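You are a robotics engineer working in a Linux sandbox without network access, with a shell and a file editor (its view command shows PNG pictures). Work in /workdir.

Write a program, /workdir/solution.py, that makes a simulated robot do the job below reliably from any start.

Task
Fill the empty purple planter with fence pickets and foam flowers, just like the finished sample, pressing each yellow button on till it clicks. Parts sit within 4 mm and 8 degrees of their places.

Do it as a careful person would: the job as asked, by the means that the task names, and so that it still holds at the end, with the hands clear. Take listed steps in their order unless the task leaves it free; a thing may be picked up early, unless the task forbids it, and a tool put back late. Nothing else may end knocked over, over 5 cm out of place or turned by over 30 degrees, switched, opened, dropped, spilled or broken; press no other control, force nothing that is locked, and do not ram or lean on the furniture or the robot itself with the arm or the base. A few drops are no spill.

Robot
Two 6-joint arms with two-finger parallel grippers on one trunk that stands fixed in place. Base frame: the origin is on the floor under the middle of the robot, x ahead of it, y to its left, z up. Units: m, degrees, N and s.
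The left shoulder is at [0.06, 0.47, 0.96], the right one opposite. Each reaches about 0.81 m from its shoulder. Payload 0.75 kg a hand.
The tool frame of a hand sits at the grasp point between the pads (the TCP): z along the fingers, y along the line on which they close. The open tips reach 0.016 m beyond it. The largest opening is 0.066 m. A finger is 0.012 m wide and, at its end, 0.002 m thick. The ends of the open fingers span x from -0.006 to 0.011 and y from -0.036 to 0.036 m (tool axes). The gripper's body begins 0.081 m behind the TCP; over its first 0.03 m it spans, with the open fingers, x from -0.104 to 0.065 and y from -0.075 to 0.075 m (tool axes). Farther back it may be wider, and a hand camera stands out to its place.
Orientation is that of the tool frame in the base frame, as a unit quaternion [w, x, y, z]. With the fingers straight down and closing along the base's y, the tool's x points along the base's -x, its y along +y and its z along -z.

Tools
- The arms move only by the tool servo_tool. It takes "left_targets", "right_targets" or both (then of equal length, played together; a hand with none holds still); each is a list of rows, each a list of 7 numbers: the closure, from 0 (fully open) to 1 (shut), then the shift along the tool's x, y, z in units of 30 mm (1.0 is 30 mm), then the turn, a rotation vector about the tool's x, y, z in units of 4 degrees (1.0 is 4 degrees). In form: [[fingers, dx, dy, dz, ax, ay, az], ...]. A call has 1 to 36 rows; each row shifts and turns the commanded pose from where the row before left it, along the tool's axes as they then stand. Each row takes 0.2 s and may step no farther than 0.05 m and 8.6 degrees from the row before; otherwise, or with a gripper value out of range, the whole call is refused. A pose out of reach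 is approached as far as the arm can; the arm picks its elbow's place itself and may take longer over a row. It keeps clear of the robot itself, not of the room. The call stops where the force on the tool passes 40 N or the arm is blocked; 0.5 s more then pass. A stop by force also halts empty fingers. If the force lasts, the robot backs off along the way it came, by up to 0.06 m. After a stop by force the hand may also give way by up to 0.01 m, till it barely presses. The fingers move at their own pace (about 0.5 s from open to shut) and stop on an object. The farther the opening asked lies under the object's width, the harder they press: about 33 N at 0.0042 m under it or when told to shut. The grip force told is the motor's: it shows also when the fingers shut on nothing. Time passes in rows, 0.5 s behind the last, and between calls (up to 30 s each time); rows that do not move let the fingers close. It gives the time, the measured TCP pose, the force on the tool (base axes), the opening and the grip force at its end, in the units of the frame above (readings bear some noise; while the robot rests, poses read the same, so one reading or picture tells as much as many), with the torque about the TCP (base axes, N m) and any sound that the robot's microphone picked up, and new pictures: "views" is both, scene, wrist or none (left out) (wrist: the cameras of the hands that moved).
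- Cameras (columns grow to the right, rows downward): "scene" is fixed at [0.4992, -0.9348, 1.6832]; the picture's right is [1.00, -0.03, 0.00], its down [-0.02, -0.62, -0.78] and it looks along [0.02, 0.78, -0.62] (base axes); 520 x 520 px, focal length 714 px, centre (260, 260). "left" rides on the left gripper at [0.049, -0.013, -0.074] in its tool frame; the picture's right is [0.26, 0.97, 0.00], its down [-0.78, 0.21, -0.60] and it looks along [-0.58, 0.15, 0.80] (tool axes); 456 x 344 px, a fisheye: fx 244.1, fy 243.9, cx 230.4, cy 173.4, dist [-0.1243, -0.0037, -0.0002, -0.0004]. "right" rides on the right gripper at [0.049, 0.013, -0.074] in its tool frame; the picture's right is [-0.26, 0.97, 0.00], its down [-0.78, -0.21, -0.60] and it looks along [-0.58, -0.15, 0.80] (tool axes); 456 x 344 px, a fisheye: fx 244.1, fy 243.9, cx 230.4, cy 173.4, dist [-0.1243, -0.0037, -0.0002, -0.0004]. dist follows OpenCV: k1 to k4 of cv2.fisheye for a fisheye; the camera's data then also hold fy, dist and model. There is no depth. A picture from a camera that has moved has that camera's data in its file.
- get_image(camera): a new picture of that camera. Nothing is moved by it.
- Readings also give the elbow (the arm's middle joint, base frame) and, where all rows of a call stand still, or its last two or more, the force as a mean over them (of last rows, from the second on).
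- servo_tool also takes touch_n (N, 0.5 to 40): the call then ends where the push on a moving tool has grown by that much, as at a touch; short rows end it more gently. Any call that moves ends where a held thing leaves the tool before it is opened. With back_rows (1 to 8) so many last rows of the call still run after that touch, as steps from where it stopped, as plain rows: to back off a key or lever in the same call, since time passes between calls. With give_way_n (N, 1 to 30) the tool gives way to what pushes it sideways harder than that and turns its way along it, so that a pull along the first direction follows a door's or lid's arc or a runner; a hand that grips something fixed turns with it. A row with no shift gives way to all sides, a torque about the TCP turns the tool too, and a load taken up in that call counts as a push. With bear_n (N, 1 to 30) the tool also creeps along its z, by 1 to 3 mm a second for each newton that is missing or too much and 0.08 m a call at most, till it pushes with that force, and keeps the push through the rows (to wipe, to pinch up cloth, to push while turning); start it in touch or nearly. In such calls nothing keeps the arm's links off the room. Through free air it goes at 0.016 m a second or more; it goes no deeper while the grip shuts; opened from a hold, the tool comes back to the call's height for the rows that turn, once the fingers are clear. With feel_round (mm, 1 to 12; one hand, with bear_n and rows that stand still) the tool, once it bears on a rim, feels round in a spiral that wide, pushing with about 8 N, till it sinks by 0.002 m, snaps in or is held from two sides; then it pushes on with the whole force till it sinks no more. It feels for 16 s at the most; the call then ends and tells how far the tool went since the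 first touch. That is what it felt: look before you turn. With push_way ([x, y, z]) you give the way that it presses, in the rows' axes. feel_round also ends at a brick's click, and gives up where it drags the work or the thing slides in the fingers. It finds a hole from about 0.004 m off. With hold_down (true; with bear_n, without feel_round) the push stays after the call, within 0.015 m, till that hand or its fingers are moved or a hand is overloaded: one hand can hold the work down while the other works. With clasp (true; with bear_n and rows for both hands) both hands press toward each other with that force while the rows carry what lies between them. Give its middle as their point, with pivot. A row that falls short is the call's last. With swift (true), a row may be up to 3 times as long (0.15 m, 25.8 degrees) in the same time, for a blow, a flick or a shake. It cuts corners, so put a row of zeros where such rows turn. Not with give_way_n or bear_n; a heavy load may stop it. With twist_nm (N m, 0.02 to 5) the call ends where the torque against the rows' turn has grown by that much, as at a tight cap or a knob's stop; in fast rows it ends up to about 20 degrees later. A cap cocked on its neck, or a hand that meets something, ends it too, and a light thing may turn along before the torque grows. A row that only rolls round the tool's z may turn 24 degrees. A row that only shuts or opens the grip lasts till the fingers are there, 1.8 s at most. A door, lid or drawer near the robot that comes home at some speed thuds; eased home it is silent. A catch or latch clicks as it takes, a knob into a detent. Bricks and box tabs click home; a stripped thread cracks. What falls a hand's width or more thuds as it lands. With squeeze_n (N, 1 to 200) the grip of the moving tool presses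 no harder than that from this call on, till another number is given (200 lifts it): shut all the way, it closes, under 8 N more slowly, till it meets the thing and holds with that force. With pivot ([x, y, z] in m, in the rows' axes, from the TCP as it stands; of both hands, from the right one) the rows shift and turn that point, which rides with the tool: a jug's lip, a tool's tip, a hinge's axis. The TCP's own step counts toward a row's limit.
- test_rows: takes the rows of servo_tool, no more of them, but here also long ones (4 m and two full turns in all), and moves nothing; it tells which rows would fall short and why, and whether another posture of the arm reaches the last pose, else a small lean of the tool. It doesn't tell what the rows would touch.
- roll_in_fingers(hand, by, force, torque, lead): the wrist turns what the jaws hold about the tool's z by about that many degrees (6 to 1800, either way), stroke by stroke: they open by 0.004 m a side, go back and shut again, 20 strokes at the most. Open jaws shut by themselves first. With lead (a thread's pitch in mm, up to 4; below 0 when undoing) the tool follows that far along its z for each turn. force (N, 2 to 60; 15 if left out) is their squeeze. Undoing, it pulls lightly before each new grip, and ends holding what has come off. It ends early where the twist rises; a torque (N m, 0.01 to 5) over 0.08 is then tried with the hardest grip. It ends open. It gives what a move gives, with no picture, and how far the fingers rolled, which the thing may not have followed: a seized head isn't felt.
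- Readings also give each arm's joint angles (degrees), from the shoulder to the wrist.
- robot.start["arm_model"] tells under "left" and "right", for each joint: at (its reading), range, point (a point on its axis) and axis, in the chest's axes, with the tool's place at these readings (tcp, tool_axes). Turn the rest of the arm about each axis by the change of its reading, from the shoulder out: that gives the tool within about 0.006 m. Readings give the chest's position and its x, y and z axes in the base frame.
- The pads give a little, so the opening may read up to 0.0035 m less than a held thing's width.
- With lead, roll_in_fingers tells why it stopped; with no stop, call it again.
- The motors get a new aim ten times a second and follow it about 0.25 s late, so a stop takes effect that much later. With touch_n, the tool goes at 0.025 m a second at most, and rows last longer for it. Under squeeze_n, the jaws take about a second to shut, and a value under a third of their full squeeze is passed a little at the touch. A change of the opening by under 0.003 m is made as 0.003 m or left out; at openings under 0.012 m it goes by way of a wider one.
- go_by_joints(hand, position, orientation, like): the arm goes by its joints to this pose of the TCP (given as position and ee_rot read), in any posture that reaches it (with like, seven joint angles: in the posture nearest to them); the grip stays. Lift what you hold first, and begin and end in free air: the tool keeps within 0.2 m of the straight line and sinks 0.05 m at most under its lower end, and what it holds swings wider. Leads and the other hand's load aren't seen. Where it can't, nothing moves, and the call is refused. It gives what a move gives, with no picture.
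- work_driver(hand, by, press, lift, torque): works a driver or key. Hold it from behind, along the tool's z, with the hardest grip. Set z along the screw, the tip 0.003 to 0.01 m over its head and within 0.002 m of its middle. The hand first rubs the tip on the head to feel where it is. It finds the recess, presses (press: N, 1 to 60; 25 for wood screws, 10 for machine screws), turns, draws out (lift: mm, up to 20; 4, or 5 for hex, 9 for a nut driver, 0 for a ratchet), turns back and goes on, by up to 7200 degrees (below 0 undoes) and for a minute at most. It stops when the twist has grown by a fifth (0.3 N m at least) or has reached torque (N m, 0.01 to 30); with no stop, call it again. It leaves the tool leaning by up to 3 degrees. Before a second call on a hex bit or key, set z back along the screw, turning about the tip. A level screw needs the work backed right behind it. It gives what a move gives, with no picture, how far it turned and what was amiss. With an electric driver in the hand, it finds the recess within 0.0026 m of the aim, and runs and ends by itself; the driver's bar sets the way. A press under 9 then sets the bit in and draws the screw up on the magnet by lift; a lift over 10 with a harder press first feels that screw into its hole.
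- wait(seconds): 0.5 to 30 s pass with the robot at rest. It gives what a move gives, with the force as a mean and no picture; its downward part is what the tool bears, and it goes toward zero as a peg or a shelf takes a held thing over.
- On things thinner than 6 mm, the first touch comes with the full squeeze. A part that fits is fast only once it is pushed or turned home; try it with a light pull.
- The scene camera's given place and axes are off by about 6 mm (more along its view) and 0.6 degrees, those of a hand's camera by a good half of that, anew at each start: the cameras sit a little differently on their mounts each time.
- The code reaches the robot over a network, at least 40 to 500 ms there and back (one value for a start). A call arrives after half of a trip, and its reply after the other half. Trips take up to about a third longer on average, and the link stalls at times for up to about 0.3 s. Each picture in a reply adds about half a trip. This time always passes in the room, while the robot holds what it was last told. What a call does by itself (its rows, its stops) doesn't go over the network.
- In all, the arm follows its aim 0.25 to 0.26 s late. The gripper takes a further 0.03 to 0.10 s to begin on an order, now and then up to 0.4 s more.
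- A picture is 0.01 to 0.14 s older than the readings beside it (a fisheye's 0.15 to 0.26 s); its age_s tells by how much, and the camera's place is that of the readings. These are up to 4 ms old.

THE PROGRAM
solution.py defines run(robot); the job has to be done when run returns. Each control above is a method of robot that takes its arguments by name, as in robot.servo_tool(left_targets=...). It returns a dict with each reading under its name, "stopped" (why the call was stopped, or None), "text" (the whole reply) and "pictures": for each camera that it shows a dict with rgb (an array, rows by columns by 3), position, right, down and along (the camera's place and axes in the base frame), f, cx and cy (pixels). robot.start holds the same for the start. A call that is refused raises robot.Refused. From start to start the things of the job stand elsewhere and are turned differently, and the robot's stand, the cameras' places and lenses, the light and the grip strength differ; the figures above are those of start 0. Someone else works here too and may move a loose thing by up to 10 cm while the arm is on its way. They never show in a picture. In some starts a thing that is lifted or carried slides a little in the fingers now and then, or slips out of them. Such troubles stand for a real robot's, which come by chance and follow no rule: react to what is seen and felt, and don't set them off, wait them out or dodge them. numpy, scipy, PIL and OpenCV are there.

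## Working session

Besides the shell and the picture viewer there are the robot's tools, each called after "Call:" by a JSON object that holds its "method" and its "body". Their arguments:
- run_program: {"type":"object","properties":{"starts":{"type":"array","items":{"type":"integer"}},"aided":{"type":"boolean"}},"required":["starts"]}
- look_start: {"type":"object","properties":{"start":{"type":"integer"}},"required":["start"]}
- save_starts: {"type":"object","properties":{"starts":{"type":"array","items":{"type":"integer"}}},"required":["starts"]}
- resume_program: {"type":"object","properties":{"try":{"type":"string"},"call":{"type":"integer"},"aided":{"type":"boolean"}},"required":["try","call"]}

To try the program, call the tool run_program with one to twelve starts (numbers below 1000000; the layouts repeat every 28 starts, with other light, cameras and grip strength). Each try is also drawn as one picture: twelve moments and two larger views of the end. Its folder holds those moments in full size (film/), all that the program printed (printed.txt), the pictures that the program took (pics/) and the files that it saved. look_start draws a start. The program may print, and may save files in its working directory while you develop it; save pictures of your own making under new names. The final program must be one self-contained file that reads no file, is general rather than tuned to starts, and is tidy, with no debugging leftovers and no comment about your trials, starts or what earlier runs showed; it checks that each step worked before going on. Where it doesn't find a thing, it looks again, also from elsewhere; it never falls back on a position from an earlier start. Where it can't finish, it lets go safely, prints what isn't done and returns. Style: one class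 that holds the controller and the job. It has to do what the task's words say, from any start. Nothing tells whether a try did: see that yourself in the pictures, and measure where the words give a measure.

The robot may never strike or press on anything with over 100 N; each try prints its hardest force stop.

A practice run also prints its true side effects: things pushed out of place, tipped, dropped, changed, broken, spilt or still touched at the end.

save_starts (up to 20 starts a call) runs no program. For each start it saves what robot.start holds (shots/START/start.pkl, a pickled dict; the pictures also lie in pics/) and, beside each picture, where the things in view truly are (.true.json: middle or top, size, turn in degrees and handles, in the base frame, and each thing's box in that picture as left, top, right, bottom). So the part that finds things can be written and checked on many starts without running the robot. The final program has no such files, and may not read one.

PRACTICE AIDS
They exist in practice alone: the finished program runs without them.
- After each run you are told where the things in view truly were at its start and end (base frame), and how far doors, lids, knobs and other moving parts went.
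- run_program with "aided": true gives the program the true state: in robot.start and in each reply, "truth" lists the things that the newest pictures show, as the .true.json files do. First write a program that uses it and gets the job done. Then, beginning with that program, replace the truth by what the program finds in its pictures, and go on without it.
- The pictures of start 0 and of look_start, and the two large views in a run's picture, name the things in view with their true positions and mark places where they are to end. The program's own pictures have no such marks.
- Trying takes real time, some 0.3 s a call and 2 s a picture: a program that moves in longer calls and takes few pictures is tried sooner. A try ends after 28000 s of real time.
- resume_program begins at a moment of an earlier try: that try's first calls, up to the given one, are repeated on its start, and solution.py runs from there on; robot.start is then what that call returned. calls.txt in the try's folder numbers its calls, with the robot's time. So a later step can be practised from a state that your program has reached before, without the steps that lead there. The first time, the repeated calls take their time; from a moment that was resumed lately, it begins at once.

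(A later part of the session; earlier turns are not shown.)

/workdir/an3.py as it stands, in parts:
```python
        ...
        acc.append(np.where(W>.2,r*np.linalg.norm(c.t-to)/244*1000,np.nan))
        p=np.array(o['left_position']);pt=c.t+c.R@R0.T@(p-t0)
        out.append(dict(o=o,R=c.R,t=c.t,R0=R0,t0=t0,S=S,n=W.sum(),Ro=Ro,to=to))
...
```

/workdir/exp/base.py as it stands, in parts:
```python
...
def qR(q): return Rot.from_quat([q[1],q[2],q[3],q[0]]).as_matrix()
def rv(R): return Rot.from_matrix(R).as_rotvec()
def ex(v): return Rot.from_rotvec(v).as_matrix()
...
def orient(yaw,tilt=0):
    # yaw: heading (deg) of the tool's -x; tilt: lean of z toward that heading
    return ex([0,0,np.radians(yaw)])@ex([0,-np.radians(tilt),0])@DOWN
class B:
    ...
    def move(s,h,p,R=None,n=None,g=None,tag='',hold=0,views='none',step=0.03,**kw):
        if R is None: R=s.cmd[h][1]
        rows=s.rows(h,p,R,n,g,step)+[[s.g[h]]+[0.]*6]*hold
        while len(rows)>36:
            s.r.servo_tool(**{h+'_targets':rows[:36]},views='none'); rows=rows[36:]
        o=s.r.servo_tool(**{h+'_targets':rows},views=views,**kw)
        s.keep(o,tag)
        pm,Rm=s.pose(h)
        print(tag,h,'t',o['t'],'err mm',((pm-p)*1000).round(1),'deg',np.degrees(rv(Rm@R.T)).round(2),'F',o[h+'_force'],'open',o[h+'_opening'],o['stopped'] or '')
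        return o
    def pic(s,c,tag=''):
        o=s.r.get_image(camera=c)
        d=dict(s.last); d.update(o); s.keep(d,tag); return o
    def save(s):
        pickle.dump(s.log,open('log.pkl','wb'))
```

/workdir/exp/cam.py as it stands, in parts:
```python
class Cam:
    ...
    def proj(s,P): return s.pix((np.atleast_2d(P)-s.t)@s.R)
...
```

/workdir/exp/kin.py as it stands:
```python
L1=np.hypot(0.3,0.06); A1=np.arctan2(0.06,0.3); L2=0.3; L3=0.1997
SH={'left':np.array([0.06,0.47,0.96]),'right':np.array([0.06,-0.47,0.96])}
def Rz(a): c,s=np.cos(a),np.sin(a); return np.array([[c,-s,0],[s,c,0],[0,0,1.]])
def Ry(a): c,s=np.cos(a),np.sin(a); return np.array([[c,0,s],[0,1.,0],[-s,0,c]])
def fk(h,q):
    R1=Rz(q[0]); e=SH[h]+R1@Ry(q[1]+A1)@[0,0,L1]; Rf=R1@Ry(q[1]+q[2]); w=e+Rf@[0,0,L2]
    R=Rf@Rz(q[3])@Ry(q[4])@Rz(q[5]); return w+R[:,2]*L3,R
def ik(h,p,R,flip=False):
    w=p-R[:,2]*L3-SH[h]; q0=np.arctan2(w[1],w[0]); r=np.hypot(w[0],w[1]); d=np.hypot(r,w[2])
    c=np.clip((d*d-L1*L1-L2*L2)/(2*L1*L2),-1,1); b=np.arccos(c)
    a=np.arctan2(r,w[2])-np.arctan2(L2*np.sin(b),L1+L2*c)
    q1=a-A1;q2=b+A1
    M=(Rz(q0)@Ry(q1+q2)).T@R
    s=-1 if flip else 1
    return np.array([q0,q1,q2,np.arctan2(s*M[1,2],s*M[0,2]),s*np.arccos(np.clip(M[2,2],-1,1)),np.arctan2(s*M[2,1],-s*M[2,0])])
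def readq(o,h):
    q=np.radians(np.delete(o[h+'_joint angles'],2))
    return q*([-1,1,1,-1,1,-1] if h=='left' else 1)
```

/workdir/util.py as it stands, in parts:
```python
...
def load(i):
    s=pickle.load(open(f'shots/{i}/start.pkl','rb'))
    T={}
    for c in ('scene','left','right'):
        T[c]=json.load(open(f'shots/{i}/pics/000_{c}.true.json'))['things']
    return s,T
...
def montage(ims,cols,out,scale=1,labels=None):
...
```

```bash
cd /workdir; cat > an4.py <<'EOF'
for f in('base','kin','cam','fit'): exec(open(f'exp/{f}.py').read())
from scipy.optimize import least_squares
np.set_printoptions(precision=2)
D=pickle.load(open('v/005_start12.pkl','rb'))
X,Y=np.meshgrid(np.arange(-.006,.028,.00005),np.arange(-.006,-.026,-.00005))
acc=[]
for d in D[:26]:
    c=Cam(d['o']['pictures']['left']);c.R=d['R'];c.t=d['t']
    if c.t[2]>.96: continue
    for x in(-.055,0,.055):
        for s in(-1,1):
            P=np.stack([x+s*X,Y,X*0],-1).reshape(-1,3)@d['Ro'].T+d['to']
            u=c.proj(P).reshape(*X.shape,2).astype(np.float32)
            acc.append(cv2.remap(c.rgb[...,::-1],u[...,0],u[...,1],cv2.INTER_CUBIC))
m=np.median(acc,0).astype(np.uint8)
b=m[...,0].astype(float);mask=(b<(np.percentile(b,90)+np.median(b[200:240,400:460]))/2).astype(np.uint8);mask[:,:225]=0
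cs=max(cv2.findContours(mask,cv2.RETR_EXTERNAL,cv2.CHAIN_APPROX_NONE)[0],key=len)
ap=cv2.approxPolyDP(cs,3,True)[:,0];print([(round(X[0,a]*1e3,1),round(Y[b,0]*1e3,1)) for a,b in ap])
def getq(o,h):
    qr=readq(o,h);p=np.array(o[h+'_position']);R=qR(o[h+'_ee_rot']);el=np.array(o[h+'_elbow'])
    def f(q):
        pp,RR=fk(h,q);e=SH[h]+Rz(q[0])@Ry(q[1]+A1)@[0,0,L1]
        return np.r_[(pp-p)/1e-4,rv(RR@R.T)/1e-3,(q-qr)/5e-4]
    return least_squares(f,qr).x
for run in ('005_start12','005_start21'):
    D=[d for d in pickle.load(open(f'v/{run}.pkl','rb')) if d['n']>80]
    h='left'
    for d in D:
        o=d['o'];d['q']=getq(o,h);d['qc']=ik(h,*o['cmd'][h])
        p,R=fk(h,d['q']);d['Rm']=R.T@d['R0'];d['tm']=R.T@(d['t0']-p)
    print('mount',np.mean([d['tm'] for d in D],0)*1e3,np.std([d['tm'] for d in D],0)*1e3)
    Rm=Rot.from_matrix([d['Rm'] for d in D]).mean().as_matrix();tm=np.mean([d['tm'] for d in D],0)
    def model(x,d,mode):
        q=d['q']+x[:6]
        if mode>=1:
            q=q.copy();a=q[1]+A1;b=q[1]+q[2];Rr=fk(h,q)[1];cz=Rr[:,2]@Rz(q[0])[:,0]
            q[1]+=x[15]*(np.sin(a)+.6*np.sin(b)+.15*cz-1);q[2]+=x[16]*(np.sin(b)+.3*cz-1);q[4]+=x[17]*cz
        if mode>=2: q=q+x[18:24]*np.tanh((d['qc']-d['q'])/np.radians(.15))
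        p,R=fk(h,q)
        return R@ex(x[6:9])@Rm,p+R@(tm+x[9:12])
    for mode in(0,1,2):
        def res(x):
            r=[]
            for d in D:
                R,t=model(x,d,mode);Ro=Rz(x[14])
                Rt=Ro@d['R'];tt=Ro@(d['t']-d['to'])+d['to']+[x[12],x[13],0]
                ptcp=-Rm.T@tm
                r.append(np.r_[np.degrees(rv(Rt@R.T)),((tt+Rt@ptcp)-(t+R@ptcp))*1000*.3])
            return np.r_[np.ravel(r),x[:6]/.05*.2,x[6:9]/.006*.2,x[9:12]/.003*.2,x[12:14]/.0003*.2,x[14]/.005*.2,x[15:]/.03*.2]
        x=least_squares(res,np.zeros(24),x_scale=.01).x;r=res(x)[:6*len(D)].reshape(-1,6)/[1,1,1,.3,.3,.3]
        print(run,mode,'rms',r[:26].std(0),'dq',np.degrees(x[:6]),'cam',np.degrees(x[6:9]),x[9:12]*1e3,'flex',np.degrees(x[15:18]),'lash',np.degrees(x[18:]))
        if mode==1:
            for d,rr in list(zip(D,r))[-25:]: print('   ',d['o']['tag'],rr,np.degrees(d['qc']-d['q']))
EOF
python3 an4.py
```

```text
[(np.float64(6.1), np.float64(-14.1)), (np.float64(6.7), np.float64(-15.3)), (np.float64(10.4), np.float64(-19.5)), (np.float64(12.8), np.float64(-21.3)), (np.float64(14.7), np.float64(-21.6)), (np.float64(23.0), np.float64(-21.3)), (np.float64(24.8), np.float64(-20.9)), (np.float64(24.8), np.float64(-20.5)), (np.float64(21.8), np.float64(-17.3)), (np.float64(17.8), np.float64(-13.7)), (np.float64(15.8), np.float64(-12.6)), (np.float64(14.3), np.float64(-12.3)), (np.float64(12.4), np.float64(-12.4)), (np.float64(7.5), np.float64(-13.3)), (np.float64(6.6), np.float64(-13.6))]
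mount [ 48.23 -12.97 -73.43] [0.14 0.19 0.14]
005_start12 0 rms [0.07 0.2  0.05 0.39 0.27 0.28] dq [-0.04 -0.59  0.7  -0.64 -1.27  1.73] cam [-0.31 -0.28  0.08] [-3.6  -3.58  1.32] flex [0. 0. 0.] lash [0. 0. 0. 0. 0. 0.]
005_start12 1 rms [0.07 0.19 0.06 0.4  0.23 0.27] dq [-0.04 -0.56  0.74 -0.67 -1.22  1.76] cam [-0.32 -0.29  0.08] [-3.66 -3.56  0.89] flex [ 0.07  0.2  -0.38] lash [0. 0. 0. 0. 0. 0.]
    home [ 0.05 -0.1   0.    0.08 -0.11 -0.04] [ 0.15 -1.72  0.63  0.13 -0.51 -0.18]
    stair0 [ 0.02 -0.    0.07 -0.7  -0.92 -0.09] [ 0.21 -1.62  0.54  0.02 -0.51  0.03]
    stair0 [ 0.05 -0.1   0.15  0.24  0.34 -0.28] [-0.1  -1.5   0.44 -0.07 -0.42  0.34]
    stair0 [ 0.08 -0.05  0.08  0.15  0.19 -0.24] [-0.18 -1.41  0.38 -0.09 -0.2   0.51]
    stair0 [ 0.03 -0.07 -0.07 -0.34 -0.27 -0.09] [ 0.34 -1.33  0.21 -0.25  0.08  0.45]
    stair1 [-0.08 -0.16  0.01  0.02 -0.19  0.42] [ 0.21  0.68  0.18 -0.37 -0.1   0.64]
    stair1 [ 0.04  0.07 -0.02 -0.09  0.05 -0.49] [ 0.2  -1.66  0.13 -0.37 -0.22  0.64]
    stair1 [ 0.05  0.03 -0.01 -0.34  0.17 -1.06] [ 0.19 -1.71  0.17 -0.38 -0.4   0.63]
    stair1 [-0.08 -0.13  0.02 -0.12 -0.12  0.44] [ 0.19  0.65  0.14 -0.39 -0.21  0.63]
    stair2 [ 0.04 -0.15 -0.    0.19 -0.28  0.09] [ 0.2   0.46  0.7  -0.38 -0.12  0.62]
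    stair2 [ 0.06 -0.15 -0.01 -0.26  0.01 -0.45] [ 0.17  0.37 -0.53 -0.35 -0.2   0.53]
    stair2 [ 0.1   0.06 -0.   -1.06  0.79 -1.04] [ 0.18  0.29 -0.23 -0.39 -0.31  0.53]
    stair2 [-0.01 -0.1   0.01  0.36 -0.53  0.58] [ 0.18  0.28  0.4  -0.37 -0.03  0.54]
    stair3 [-0.17  0.11  0.01 -0.71 -0.75 -0.15] [ 0.16  0.24  0.34 -0.38 -0.11  0.82]
    stair3 [ 0.15 -0.26 -0.09  0.1   0.09 -0.24] [ 0.18  0.19  0.31 -0.48 -0.22  0.53]
    stair3 [ 0.13 -0.18 -0.16  0.13  0.35 -0.16] [ 0.17  0.16  0.24 -0.46 -0.11  0.44]
    stair3 [-0.19  0.1   0.   -0.65 -0.46  0.02] [ 0.16  0.11  0.21 -0.46 -0.1   0.85]
    stair4 [-0.35 -0.5   0.04  1.38 -1.63  0.85] [ 0.15  0.07  0.22 -0.47 -0.12  0.93]
    stair4 [ 0.16  0.19  0.06 -0.38  0.37 -0.29] [ 0.2   0.06  0.25 -0.49 -0.61  0.92]
    stair4 [ 0.22  0.22  0.02 -0.68  0.38 -0.33] [ 0.18  0.06  0.19 -0.48 -0.24  0.92]
    stair4 [-0.03 -0.15  0.02  0.12 -0.25  0.12] [ 0.2   0.02  0.14 -0.48  0.32  0.93]
    stair5 [-0.04 -0.11 -0.01 -0.2  -0.01 -0.08] [ 0.13 -0.02  0.22  0.14 -0.31  0.44]
    stair5 [-0.04 -0.1  -0.5  -0.25 -0.31 -0.09] [ 0.16 -0.01  0.24 -0.56 -0.32  0.94]
    stair5 [-0.06 -0.05 -0.09 -0.26 -0.03 -0.06] [ 0.16 -0.05  0.33 -0.45 -0.31  0.54]
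    stair5 [-0.02 -0.06  0.08 -0.14 -0.02 -0.2 ] [ 0.14 -0.07  0.35  0.14 -0.38  0.13]
005_start12 2 rms [0.07 0.19 0.06 0.39 0.27 0.24] dq [-0.03 -0.48  0.69 -0.67 -1.24  1.75] cam [-0.32 -0.28  0.07] [-3.47 -3.51  0.51] flex [ 0.    0.12 -0.48] lash [-0.05 -0.01 -0.03 -0.05 -0.03 -0.02]
mount [ 49.21 -13.05 -73.87] [0.13 0.27 0.15]
005_start21 0 rms [0.22 0.15 0.16 0.37 0.58 0.48] dq [ 1.4  -0.25  0.3  -3.13  0.5   3.31] cam [ 0.02 -0.22  0.02] [-5.44  3.99  4.38] flex [0. 0. 0.] lash [0. 0. 0. 0. 0. 0.]
005_start21 1 rms [0.23 0.15 0.16 0.39 0.54 0.4 ] dq [ 1.39 -0.1   0.34 -3.14  0.51  3.3 ] cam [ 0.01 -0.24  0.02] [-5.72  4.03  3.73] flex [-0.42  0.49 -0.35] lash [0. 0. 0. 0. 0. 0.]
    home [ 0.07  0.08 -0.01 -0.09 -0.11  0.04] [ 0.17 -1.76  0.56 -0.09 -0.45 -0.12]
    stair0 [ 0.01  0.    0.   -0.73 -0.8   0.01] [ 0.25 -1.53  0.22 -0.49 -0.06  0.31]
    stair0 [ 0.06 -0.13  0.    0.9   0.67 -0.34] [-0.08 -1.39  0.15 -0.18 -0.05  0.41]
    stair0 [ 0.17  0.16  0.14  0.45 -0.03  0.31] [-0.05 -1.31  0.14 -0.28 -0.06  0.51]
    stair0 [ 0.1  -0.04 -0.1  -0.21 -0.18 -0.17] [ 0.26 -1.23  0.12 -0.38  0.14  0.61]
    stair1 [-0.01 -0.1  -0.    0.42  0.14  0.68] [0.09 0.68 0.04 0.02 0.24 0.  ]
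    stair1 [ 0.1   0.09  0.06 -0.05 -0.17  0.03] [ 0.04 -1.72  0.05 -0.3   0.06  0.09]
    stair1 [-0.02 -0.07 -0.07 -0.24  0.12 -0.67] [ 0.09 -1.91  0.04 -0.6  -0.16  0.79]
    stair1 [-0.01 -0.09 -0.04 -0.16  0.08 -0.1 ] [ 0.08  0.53  0.07 -0.27  0.15  0.51]
    stair2 [-0.01 -0.11  0.07  0.33 -0.59  0.74] [ 0.08  0.41  0.37 -0.29  0.15  0.5 ]
    stair2 [ 0.1  -0.04 -0.06 -0.47  0.49 -0.77] [ 0.07  0.39 -0.47 -0.59  0.13  0.69]
    stair2 [ 0.01 -0.09  0.02 -0.28  0.47 -0.22] [ 0.09  0.31 -0.16 -0.29 -0.16  0.6 ]
    stair2 [-0.02 -0.15 -0.04  0.3  -0.39  0.59] [ 0.06  0.3   0.11 -0.21  0.32  0.59]
    stair3 [ 0.07  0.09  0.1  -0.33 -0.04 -0.17] [ 0.07  0.25  0.07 -0.19  0.15  0.3 ]
    stair3 [ 0.02 -0.06  0.01 -0.14  0.25 -0.36] [ 0.09  0.21  0.03 -0.67  0.23  0.51]
    stair3 [-0.02 -0.05 -0.02 -0.17  0.01 -0.18] [ 0.15  0.17  0.   -0.88  0.22  0.51]
    stair3 [-0.08 -0.03  0.05 -0.11 -0.02 -0.16] [ 0.15  0.14 -0.04 -0.4   0.24  0.7 ]
    stair4 [-0.04 -0.11 -0.    0.43 -0.27  0.33] [ 0.12  0.09 -0.07 -0.31  0.55  0.59]
    stair4 [ 0.1  -0.08 -0.06 -0.15  0.35 -0.42] [ 0.08  0.1  -0.07 -0.48 -0.18  0.6 ]
    stair4 [ 0.17  0.08  0.04 -0.38  0.03 -0.01] [ 0.08  0.06 -0.04 -0.58 -0.04  0.69]
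    stair4 [-0.06 -0.15  0.07  0.67 -0.52  0.22] [ 0.09  0.05 -0.03 -0.5   0.15  0.68]
    stair5 [ 0.03 -0.07  0.29  0.3   0.04  0.02] [ 0.08 -0.    0.02 -0.59  0.03  1.  ]
    stair5 [ 0.06 -0.22 -0.34  0.05 -0.05 -0.3 ] [ 0.09 -0.    0.05 -0.59  0.26  0.59]
    stair5 [ 0.04 -0.09 -0.07 -0.12 -0.28 -0.09] [ 0.07 -0.03  0.04 -0.19  0.25  0.19]
    stair5 [-0.03 -0.08 -0.01 -0.22 -0.04 -0.38] [ 0.06 -0.06  0.06 -0.29  0.25  0.7 ]
005_start21 2 rms [0.23 0.15 0.16 0.36 0.54 0.41] dq [ 1.39 -0.05  0.32 -3.18  0.49  3.29] cam [ 0.01 -0.24  0.02] [-5.64  4.07  3.48] flex [-0.44  0.34 -0.37] lash [-0.03 -0.02 -0.03 -0.06 -0.02 -0.01]
```

```bash
cd /workdir; cat >> exp/kin.py <<'EOF'
def jac(h,q):
    p,R=fk(h,q);J=np.zeros((6,6))
    for j in range(6):
        d=q.copy();d[j]+=1e-6;pp,RR=fk(h,d);J[:3,j]=(pp-p)/1e-6;J[3:,j]=rv(RR@R.T)/1e-6
    return J
def getq(o,h):
    qr=readq(o,h);p=np.array(o[h+'_position']);R=qR(o[h+'_ee_rot'])
    pp,RR=fk(h,qr);J=jac(h,qr)
    A=np.vstack([J[:3]/1e-4,J[3:]/1e-3,np.eye(6)/5e-4]);b=np.r_[(p-pp)/1e-4,rv(R@RR.T)/1e-3,np.zeros(6)]
    return qr+np.linalg.lstsq(A,b,rcond=None)[0]
EOF
cat > an5.py <<'EOF'
for f in('base','kin'): exec(open(f'exp/{f}.py').read())
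np.set_printoptions(precision=2)
for run in ('005_start12','005_start21'):
    log=pickle.load(open(f'runs/{run}/log.pkl','rb'));h='left'
    q0=ik(h,*[o for o in log if o['tag']=='home'][0]['cmd'][h])
    for j in range(6):
        L=[o for o in log if o['tag']=='stair%d'%j]
        if run=='005_start12':print(j,'c',np.array([np.degrees(ik(h,*o['cmd'][h])-q0)[j] for o in L]))
        print(j,'q',np.array([np.degrees(getq(o,h)-q0)[j] for o in L]))
    e=np.array([fk(h,readq(o,h))[0]-o[h+'_position'] for o in log]);print('fk err',e.mean(0)*1e3,e.std(0)*1e3)
    L=[o for o in log if o['tag']=='cal']
    for a,b in list(zip(L,L[1:]))[:10]: print(np.degrees(getq(b,h)-getq(a,h)).round(0),np.degrees(ik(h,*b['cmd'][h])-getq(b,h)))
EOF
python3 an5.py
```

```text
0 c [ 0.25  0.5   0.75  1.    0.75  0.5   0.25  0.   -0.25 -0.5  -0.75 -1.   -0.75 -0.5  -0.25  0.  ]
0 q [ 0.04  0.3   0.44  0.79  0.83  0.62  0.43  0.1  -0.14 -0.46 -0.65 -0.82 -0.9  -0.92 -0.61 -0.34]
1 c [ 0.6  1.2  1.8  2.4  1.8  1.2  0.6 -0.  -0.6 -1.2 -1.8 -2.4 -1.8 -1.2 -0.6 -0. ]
1 q [ 1.34  1.34  1.34  1.72  1.74  1.75  1.73  1.66  1.07  0.36 -0.08 -0.69 -0.73 -0.74 -0.75 -0.65]
2 c [ 0.4  0.8  1.2  1.6  1.2  0.8  0.4  0.  -0.4 -0.8 -1.2 -1.6 -1.2 -0.8 -0.4  0. ]
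2 q [-0.13  0.24  0.77  0.9   1.02  1.02  0.96  0.53 -0.15 -0.54 -0.91 -1.37 -1.44 -1.22 -0.85 -0.4 ]
3 c [ 0.4  0.8  1.2  1.6  1.2  0.8  0.4 -0.  -0.4 -0.8 -1.2 -1.6 -1.2 -0.8 -0.4 -0. ]
3 q [ 0.37  0.75  1.37  1.98  1.45  1.36  1.17  0.48  0.26 -0.54 -0.83 -1.14 -1.25 -0.54 -0.22  0.46]
4 c [ 0.4  0.8  1.2  1.6  1.2  0.8  0.4  0.  -0.4 -0.8 -1.2 -1.6 -1.2 -0.8 -0.4  0. ]
4 q [ 0.51  0.9   0.93  1.72  1.53  1.32  1.03  0.61  0.32 -0.47 -0.58 -1.36 -1.4  -1.11 -0.78 -0.32]
5 c [ 0.4  0.8  1.2  1.6  1.2  0.8  0.4 -0.  -0.4 -0.8 -1.2 -1.6 -1.2 -0.8 -0.4 -0. ]
5 q [-0.25  0.36  0.96  1.16  1.16  0.55 -0.13 -0.94 -0.55 -1.04 -1.44 -2.14 -2.14 -1.54 -0.91 -0.13]
fk err [ 0.24 -0.26 -0.13] [0.3  0.28 0.3 ]
[  1.  -1.  -2. -17.  10.  26.] [ 0.04 -1.54 -0.36 -0.05 -0.32  0.06]
[ -6.   8. -18.  21.  24. -59.] [-0.08  0.42 -0.21  0.01 -0.36  0.  ]
[  5.   4. -10. -16.  15.  49.] [-0.04  0.45 -0.39  0.13 -0.02 -0.02]
[  1.  -0.   2.   6.  -4. -37.] [ 0.2  -2.14  0.97  0.03 -0.62  0.14]
[ -5.  -7.  18.  10. -17. -10.] [-0.17 -2.03  1.01  0.13 -0.76  0.05]
[  6.   8. -24. -15.  25.  41.] [ 0.16  0.61 -0.77 -0.22  0.49  0.51]
[ -3.   7. -10.   1.   7. -51.] [-0.28  0.13 -0.07  0.01  0.   -0.34]
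[ -5. -24.  47.  26. -44.   8.] [-0.07 -1.52  0.75 -0.11 -0.77  0.34]
[  6.   1. -10. -24.  14.  40.] [ 0.18  0.54 -0.42  0.01 -0.1   0.29]
[ -6.  10.  -2.  23. -10. -43.] [-0.09  0.62 -0.43  0.13 -0.48 -0.13]
0 q [-0.03  0.36  0.48  0.75  0.75  0.42  0.35  0.08 -0.27 -0.49 -0.66 -0.95 -0.96 -0.73 -0.65 -0.26]
1 q [ 1.2   1.21  1.2   1.72  1.74  1.73  1.75  1.72  1.05  0.68 -0.03 -0.49 -0.52 -0.56 -0.57 -0.53]
2 q [ 0.1   0.55  0.72  1.23  1.36  1.05  0.95  0.47 -0.03 -0.43 -0.76 -1.44 -1.24 -0.74 -0.72 -0.11]
3 q [ 0.59  0.79  1.3   1.79  1.9   1.19  0.79  0.67 -0.12  0.09 -0.71 -0.72 -0.72 -0.51  0.11  0.4 ]
4 q [ 0.04  0.34  0.66  1.05  1.27  1.13  0.35  0.18  0.15 -0.46 -1.37 -1.56 -1.66 -1.18 -0.66 -0.15]
5 q [ 0.1   0.31  0.29  0.6   0.8   0.2  -0.2  -0.59 -0.79 -0.79 -1.37 -1.79 -1.79 -1.6  -0.88 -0.7 ]
fk err [ 0.26 -0.14 -0.2 ] [0.24 0.24 0.36]
[  1.  -0.  -2. -16.   9.  25.] [ 0.19 -1.7  -0.23 -0.95 -0.07  0.67]
[ -6.   8. -18.  18.  24. -56.] [-0.11  0.72 -0.61 -0.15  0.34  0.02]
[  4.   4. -10. -16.  15.  49.] [ 0.03  0.51 -0.25 -0.03  0.18  0.2 ]
[  1.  -0.   3.   6.  -4. -37.] [ 0.05 -1.94  0.5   0.02 -0.29 -0.3 ]
[ -5.  -8.  18.  10. -17. -10.] [-0.2  -1.66  0.39  0.08 -0.18  0.  ]
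[  7.   8. -25. -16.  25.  42.] [ 0.2   0.79 -0.68 -0.29  0.48  0.24]
[ -3.   7. -11.   0.   8. -52.] [-0.09  0.24  0.22 -0.08 -0.22 -0.2 ]
[ -5. -25.  49.  26. -45.   8.] [-0.09 -1.5   0.38 -0.25 -0.18  0.14]
[  6.   0. -10. -24.  13.  40.] [ 0.16  0.85 -0.81 -0.08  0.6   0.16]
[ -6.  10.  -3.  23.  -9. -43.] [-0.1   0.59 -0.33 -0.35 -0.19  0.33]
```

```bash
cd /workdir
sed -i 's/^        print(tag,h,/        s.say(tag,h,/; s/^    def save(s):/    def say(s,*a): print(*a,file=open("dbg.txt","a"))\n    def save(s):/' exp/base.py
cat > exp/e3.py <<'EOF'
def run(robot):
    b=B(robot)
    # left hand as the model, right camera looks at it
    c=np.array([0.33,0.0,1.0])
    b.move('right',[0.3,-0.35,1.0],orient(0),tag='park')
    b.move('left',c,orient(-60),tag='model',hold=2)
    Rr=orient(60,50)
    b.move('right',c+[0,0,0.04]-0.15*np.array([np.cos(np.radians(52)),np.sin(np.radians(52)),0]),Rr,tag='eye',hold=2)
    for yaw,g in ((-38,0),(-128,0),(-128,1),(52,0),(52,1),(7,0)):
        b.move('left',c,orient(yaw),tag='model',hold=3,g=g,views='scene')
        b.pic('right','side%d_%d'%(yaw,g))
    b.move('right',[0.3,-0.35,1.0],orient(0),tag='park')
    b.move('left',[0.45,0.10,0.86],orient(-40,20),tag='pl',hold=2,g=0)
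    for g in (0,.2,.4,.6,.8,.9,1):
        b.move('left',b.cmd['left'][0],g=g,hold=4,tag='g%.1f'%g,views='wrist')
    b.save()
EOF
cat exp/base.py exp/kin.py exp/e3.py > solution.py
```

```text
(no output)
```

Call:
{"method": "run_program", "body": {"starts": [9]}}

```text
start 9: the program ran to its end; ended at 46 s after 24 calls; force stops 0; side effects: none; picture: runs/006_start9/film.png
truly, at the start (base frame, m): doll planter middle [0.451, 0.14, 0.778], turned 88.0 degrees; short fence picket middle [0.452, -0.153, 0.816], turned -77.0 degrees; tall fence picket middle [0.462, -0.197, 0.828], turned -77.0 degrees; tall fence picket middle [0.431, -0.066, 0.828], turned -77.0 degrees; short fence picket middle [0.442, -0.109, 0.816], turned -77.0 degrees; medium flower stem middle [0.409, -0.14, 0.81], turned -77.0 degrees; foam blossom middle [0.271, 0.111, 0.764], turned -47.0 degrees; tall flower stem middle [0.422, -0.194, 0.823], turned -77.0 degrees; foam blossom middle [0.344, 0.152, 0.764], turned -43.0 degrees; short flower stem middle [0.397, -0.087, 0.799], turned -77.0 degrees; foam blossom middle [0.281, 0.293, 0.764], turned -149.0 degrees; flower button middle [0.336, 0.011, 0.766], turned -43.0 degrees; flower button middle [0.301, -0.085, 0.766], turned 43.0 degrees; flower button middle [0.333, -0.174, 0.766], turned -33.0 degrees; stick holder middle [0.431, -0.135, 0.771], turned -77.0 degrees; glue gun trigger middle [0.594, -0.063, 0.775], slid to -0.0 (shut 0.0, open 0.01)
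truly, at the end (base frame, m): doll planter middle [0.451, 0.14, 0.778], turned 88.0 degrees; short fence picket middle [0.452, -0.153, 0.816], turned -77.0 degrees; tall fence picket middle [0.462, -0.197, 0.828], turned -77.0 degrees; tall fence picket middle [0.431, -0.066, 0.828], turned -77.0 degrees; short fence picket middle [0.442, -0.109, 0.816], turned -77.0 degrees; medium flower stem middle [0.409, -0.14, 0.81], turned -77.0 degrees; foam blossom middle [0.271, 0.111, 0.764], turned -47.0 degrees; tall flower stem middle [0.422, -0.194, 0.823], turned -77.0 degrees; foam blossom middle [0.344, 0.152, 0.764], turned -43.0 degrees; short flower stem middle [0.397, -0.087, 0.799], turned -77.0 degrees; foam blossom middle [0.281, 0.293, 0.764], turned -149.0 degrees; flower button middle [0.336, 0.011, 0.766], turned -43.0 degrees; flower button middle [0.301, -0.085, 0.766], turned 43.0 degrees; flower button middle [0.333, -0.174, 0.766], turned -33.0 degrees; glue dish middle [0.57, 0.105, 0.771], turned -90.0 degrees; punch catch drawer middle [0.572, 0.235, 0.769], slid to 0.0 (shut 0.0, open 0.062)
truly, parts that move: glue gun trigger slides from 0 (shut) to 10 (open) mm: -0 at the start, -0 to -0 on the way, -0 at the end; punch catch drawer slides from 0 (shut) to 62 (open) mm: 0 at the start, 0 to 0 on the way, 0 at the end
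```

```bash
cd /workdir; cat runs/006*/dbg.txt | cut -c1-150 | head -12; python3 -c "
from util import *
log=pickle.load(open('runs/006_start9/log.pkl','rb'))
g=lambda a:(255*(a/255.)**.55).astype(np.uint8)[...,::-1]
L=[o for o in log if o['tag'].startswith('side')]
montage([g(o['pictures']['right']['rgb']) for o in L],3,'v/a.png',1.4,[o['tag'] for o in L])
L=[o for o in log if o['tag'] in('g0.0','g0.6')]
montage([g(o['pictures']['left']['rgb']) for o in L],2,'v/b.png',2,[o['tag'] for o in L])
"
```

```text
park right t 2.3 err mm [ 0.5  1.9 -2.2] deg [0.11 0.23 0.11] F [10.5, 7.1, 0.4] open 0.066 
model left t 5.1 err mm [ 1.9 -0.2  2.4] deg [-0.02 -0.26  0.25] F [-14.3, 23.9, -9.1] open 0.066 
eye right t 8.3 err mm [-0.2 -3.5  6.5] deg [ 0.68 -0.61 -0.14] F [0.2, -1.9, 5.7] open 0.066 
model left t 10.3 err mm [ 1.7 -0.4  2.3] deg [-0.04 -0.11 -0.17] F [-7.0, 11.6, -3.4] open 0.066 
model left t 14.3 err mm [ 1.  -0.2 -2.7] deg [ 0.51 -0.01  0.46] F [-7.0, 10.9, -5.0] open 0.066 
model left t 16.3 err mm [ 0.9 -0.5 -2.4] deg [0.46 0.1  0.1 ] F [-8.3, 14.3, -6.2] open 0.0 
model left t 22.9 err mm [ 0.9 -0.6 -1.3] deg [ 0.41 -0.06 -0.2 ] F [-11.9, 19.4, -9.4] open 0.066 
model left t 24.9 err mm [ 1.2 -0.6 -4. ] deg [ 0.62  0.05 -0.2 ] F [4.0, -7.2, 3.1] open 0.0 
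model left t 27.7 err mm [ 0.3 -0.6 -4.7] deg [ 0.56  0.15 -0.  ] F [-11.0, 18.3, -8.2] open 0.066 
park right t 30.7 err mm [-3.1  0.9  1.7] deg [ 1.03 -0.46  0.57] F [-9.1, -3.5, -4.9] open 0.066 
pl left t 33.3 err mm [-1.  -0.5 -9.8] deg [0.63 0.67 0.16] F [9.7, -10.3, -0.9] open 0.066 
g0.0 left t 34.9 err mm [-1.1 -0.3 -9.9] deg [0.63 0.67 0.16] F [8.1, -8.7, -0.9] open 0.066 
```

View /workdir/v/a.png

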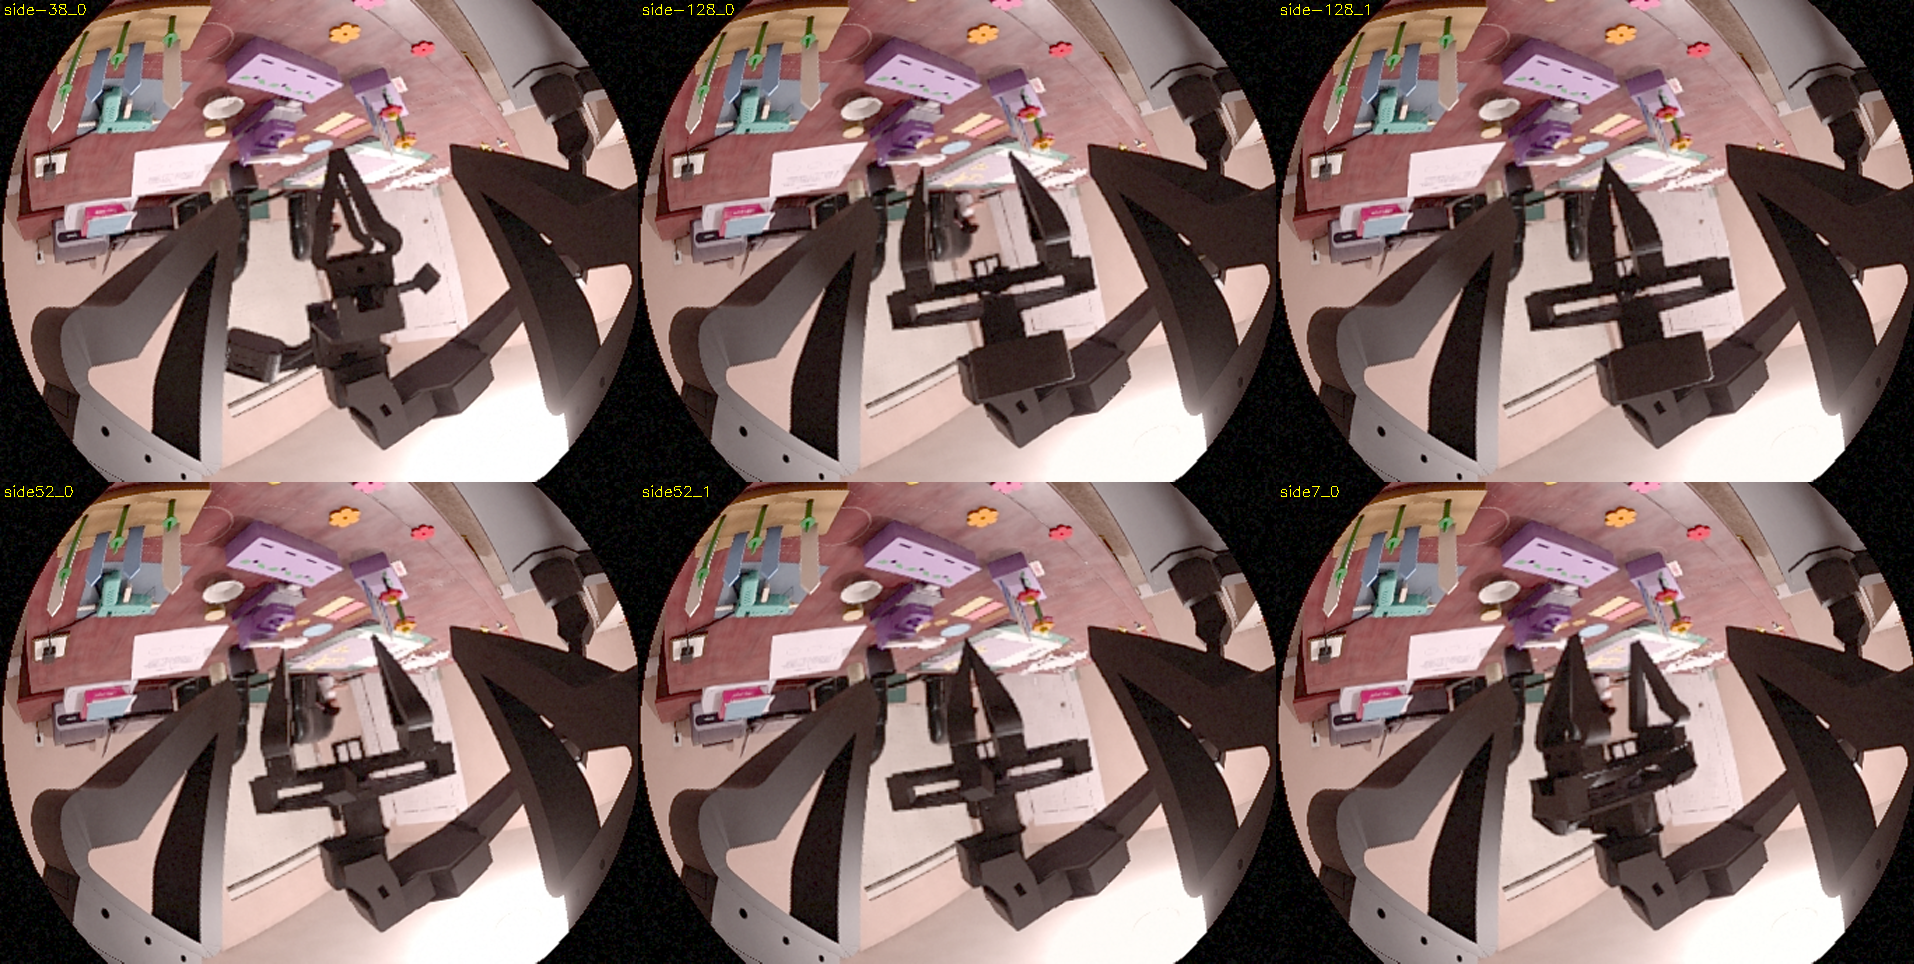

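View /workdir/v/b.png

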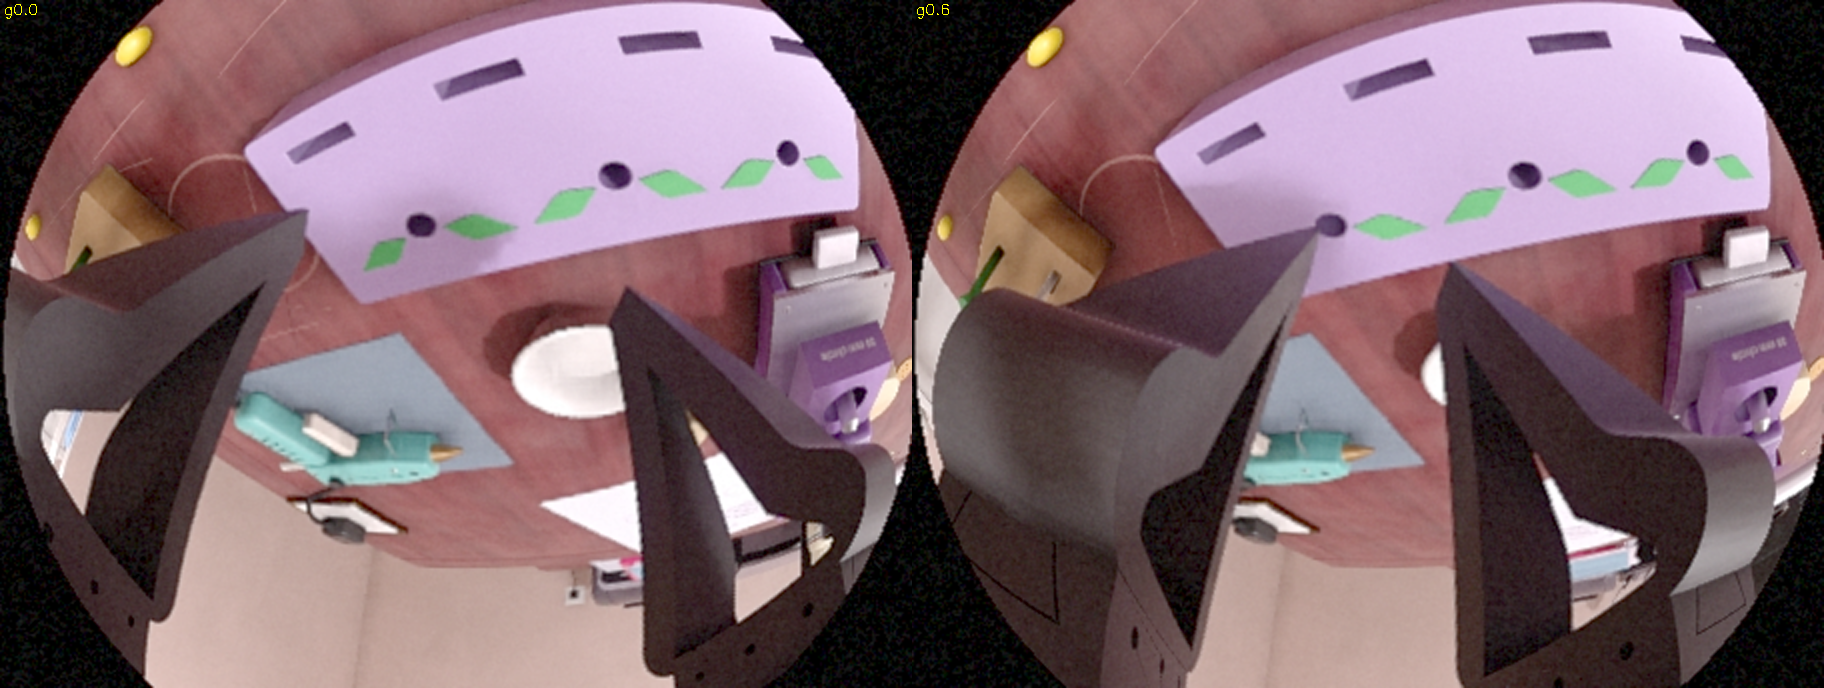

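```bash
cd /workdir; cat > an6.py <<'EOF'
for f in('base','kin','cam'): exec(open(f'exp/{f}.py').read())
log=pickle.load(open('runs/006_start9/log.pkl','rb'))
out=[]
for tag,ax,off in (('side-38_0',0,0),('side-128_0',1,0),('side52_1',1,0)):
    o=[o for o in log if o['tag']==tag][0];c=Cam(o['pictures']['right'])
    p=np.array(o['left_position']);R=qR(o['left_ee_rot'])
    print('cam in tool',R.T@(c.t-p))
    X,Z=np.meshgrid(np.arange(-.14 if ax==0 else -.1,.1,.0003),np.arange(-.24,.04,.0003))
    L=np.zeros(X.shape+(3,));L[...,ax]=X;L[...,2]=Z
    u=c.proj(L.reshape(-1,3)@R.T+p).reshape(*X.shape,2).astype(np.float32)
    im=cv2.remap((255*(c.rgb[...,::-1]/255.)**.45).astype(np.uint8),u[...,0],u[...,1],cv2.INTER_CUBIC)
    for v in np.arange(-240,101,20):
        x=int((v/1000-X[0,0])/.0003);z=int((v/1000+.24)/.0003)
        cv2.line(im,(x,0),(x,2000),(255,128,0) if v else (0,0,255),1);cv2.line(im,(0,z),(2000,z),(255,128,0) if v else (0,0,255),1)
        cv2.putText(im,str(v),(x+2,12),0,.4,(0,0,0));cv2.putText(im,str(v),(2,z-2),0,.4,(0,0,0))
    out.append(im)
cv2.imwrite('v/a.png',np.hstack(out))
EOF
python3 an6.py
```

```text
cam in tool [-0.0015 -0.2423 -0.0536]
cam in tool [-0.2419 -0.0012 -0.0595]
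cam in tool [ 0.2417 -0.0005 -0.0601]
```

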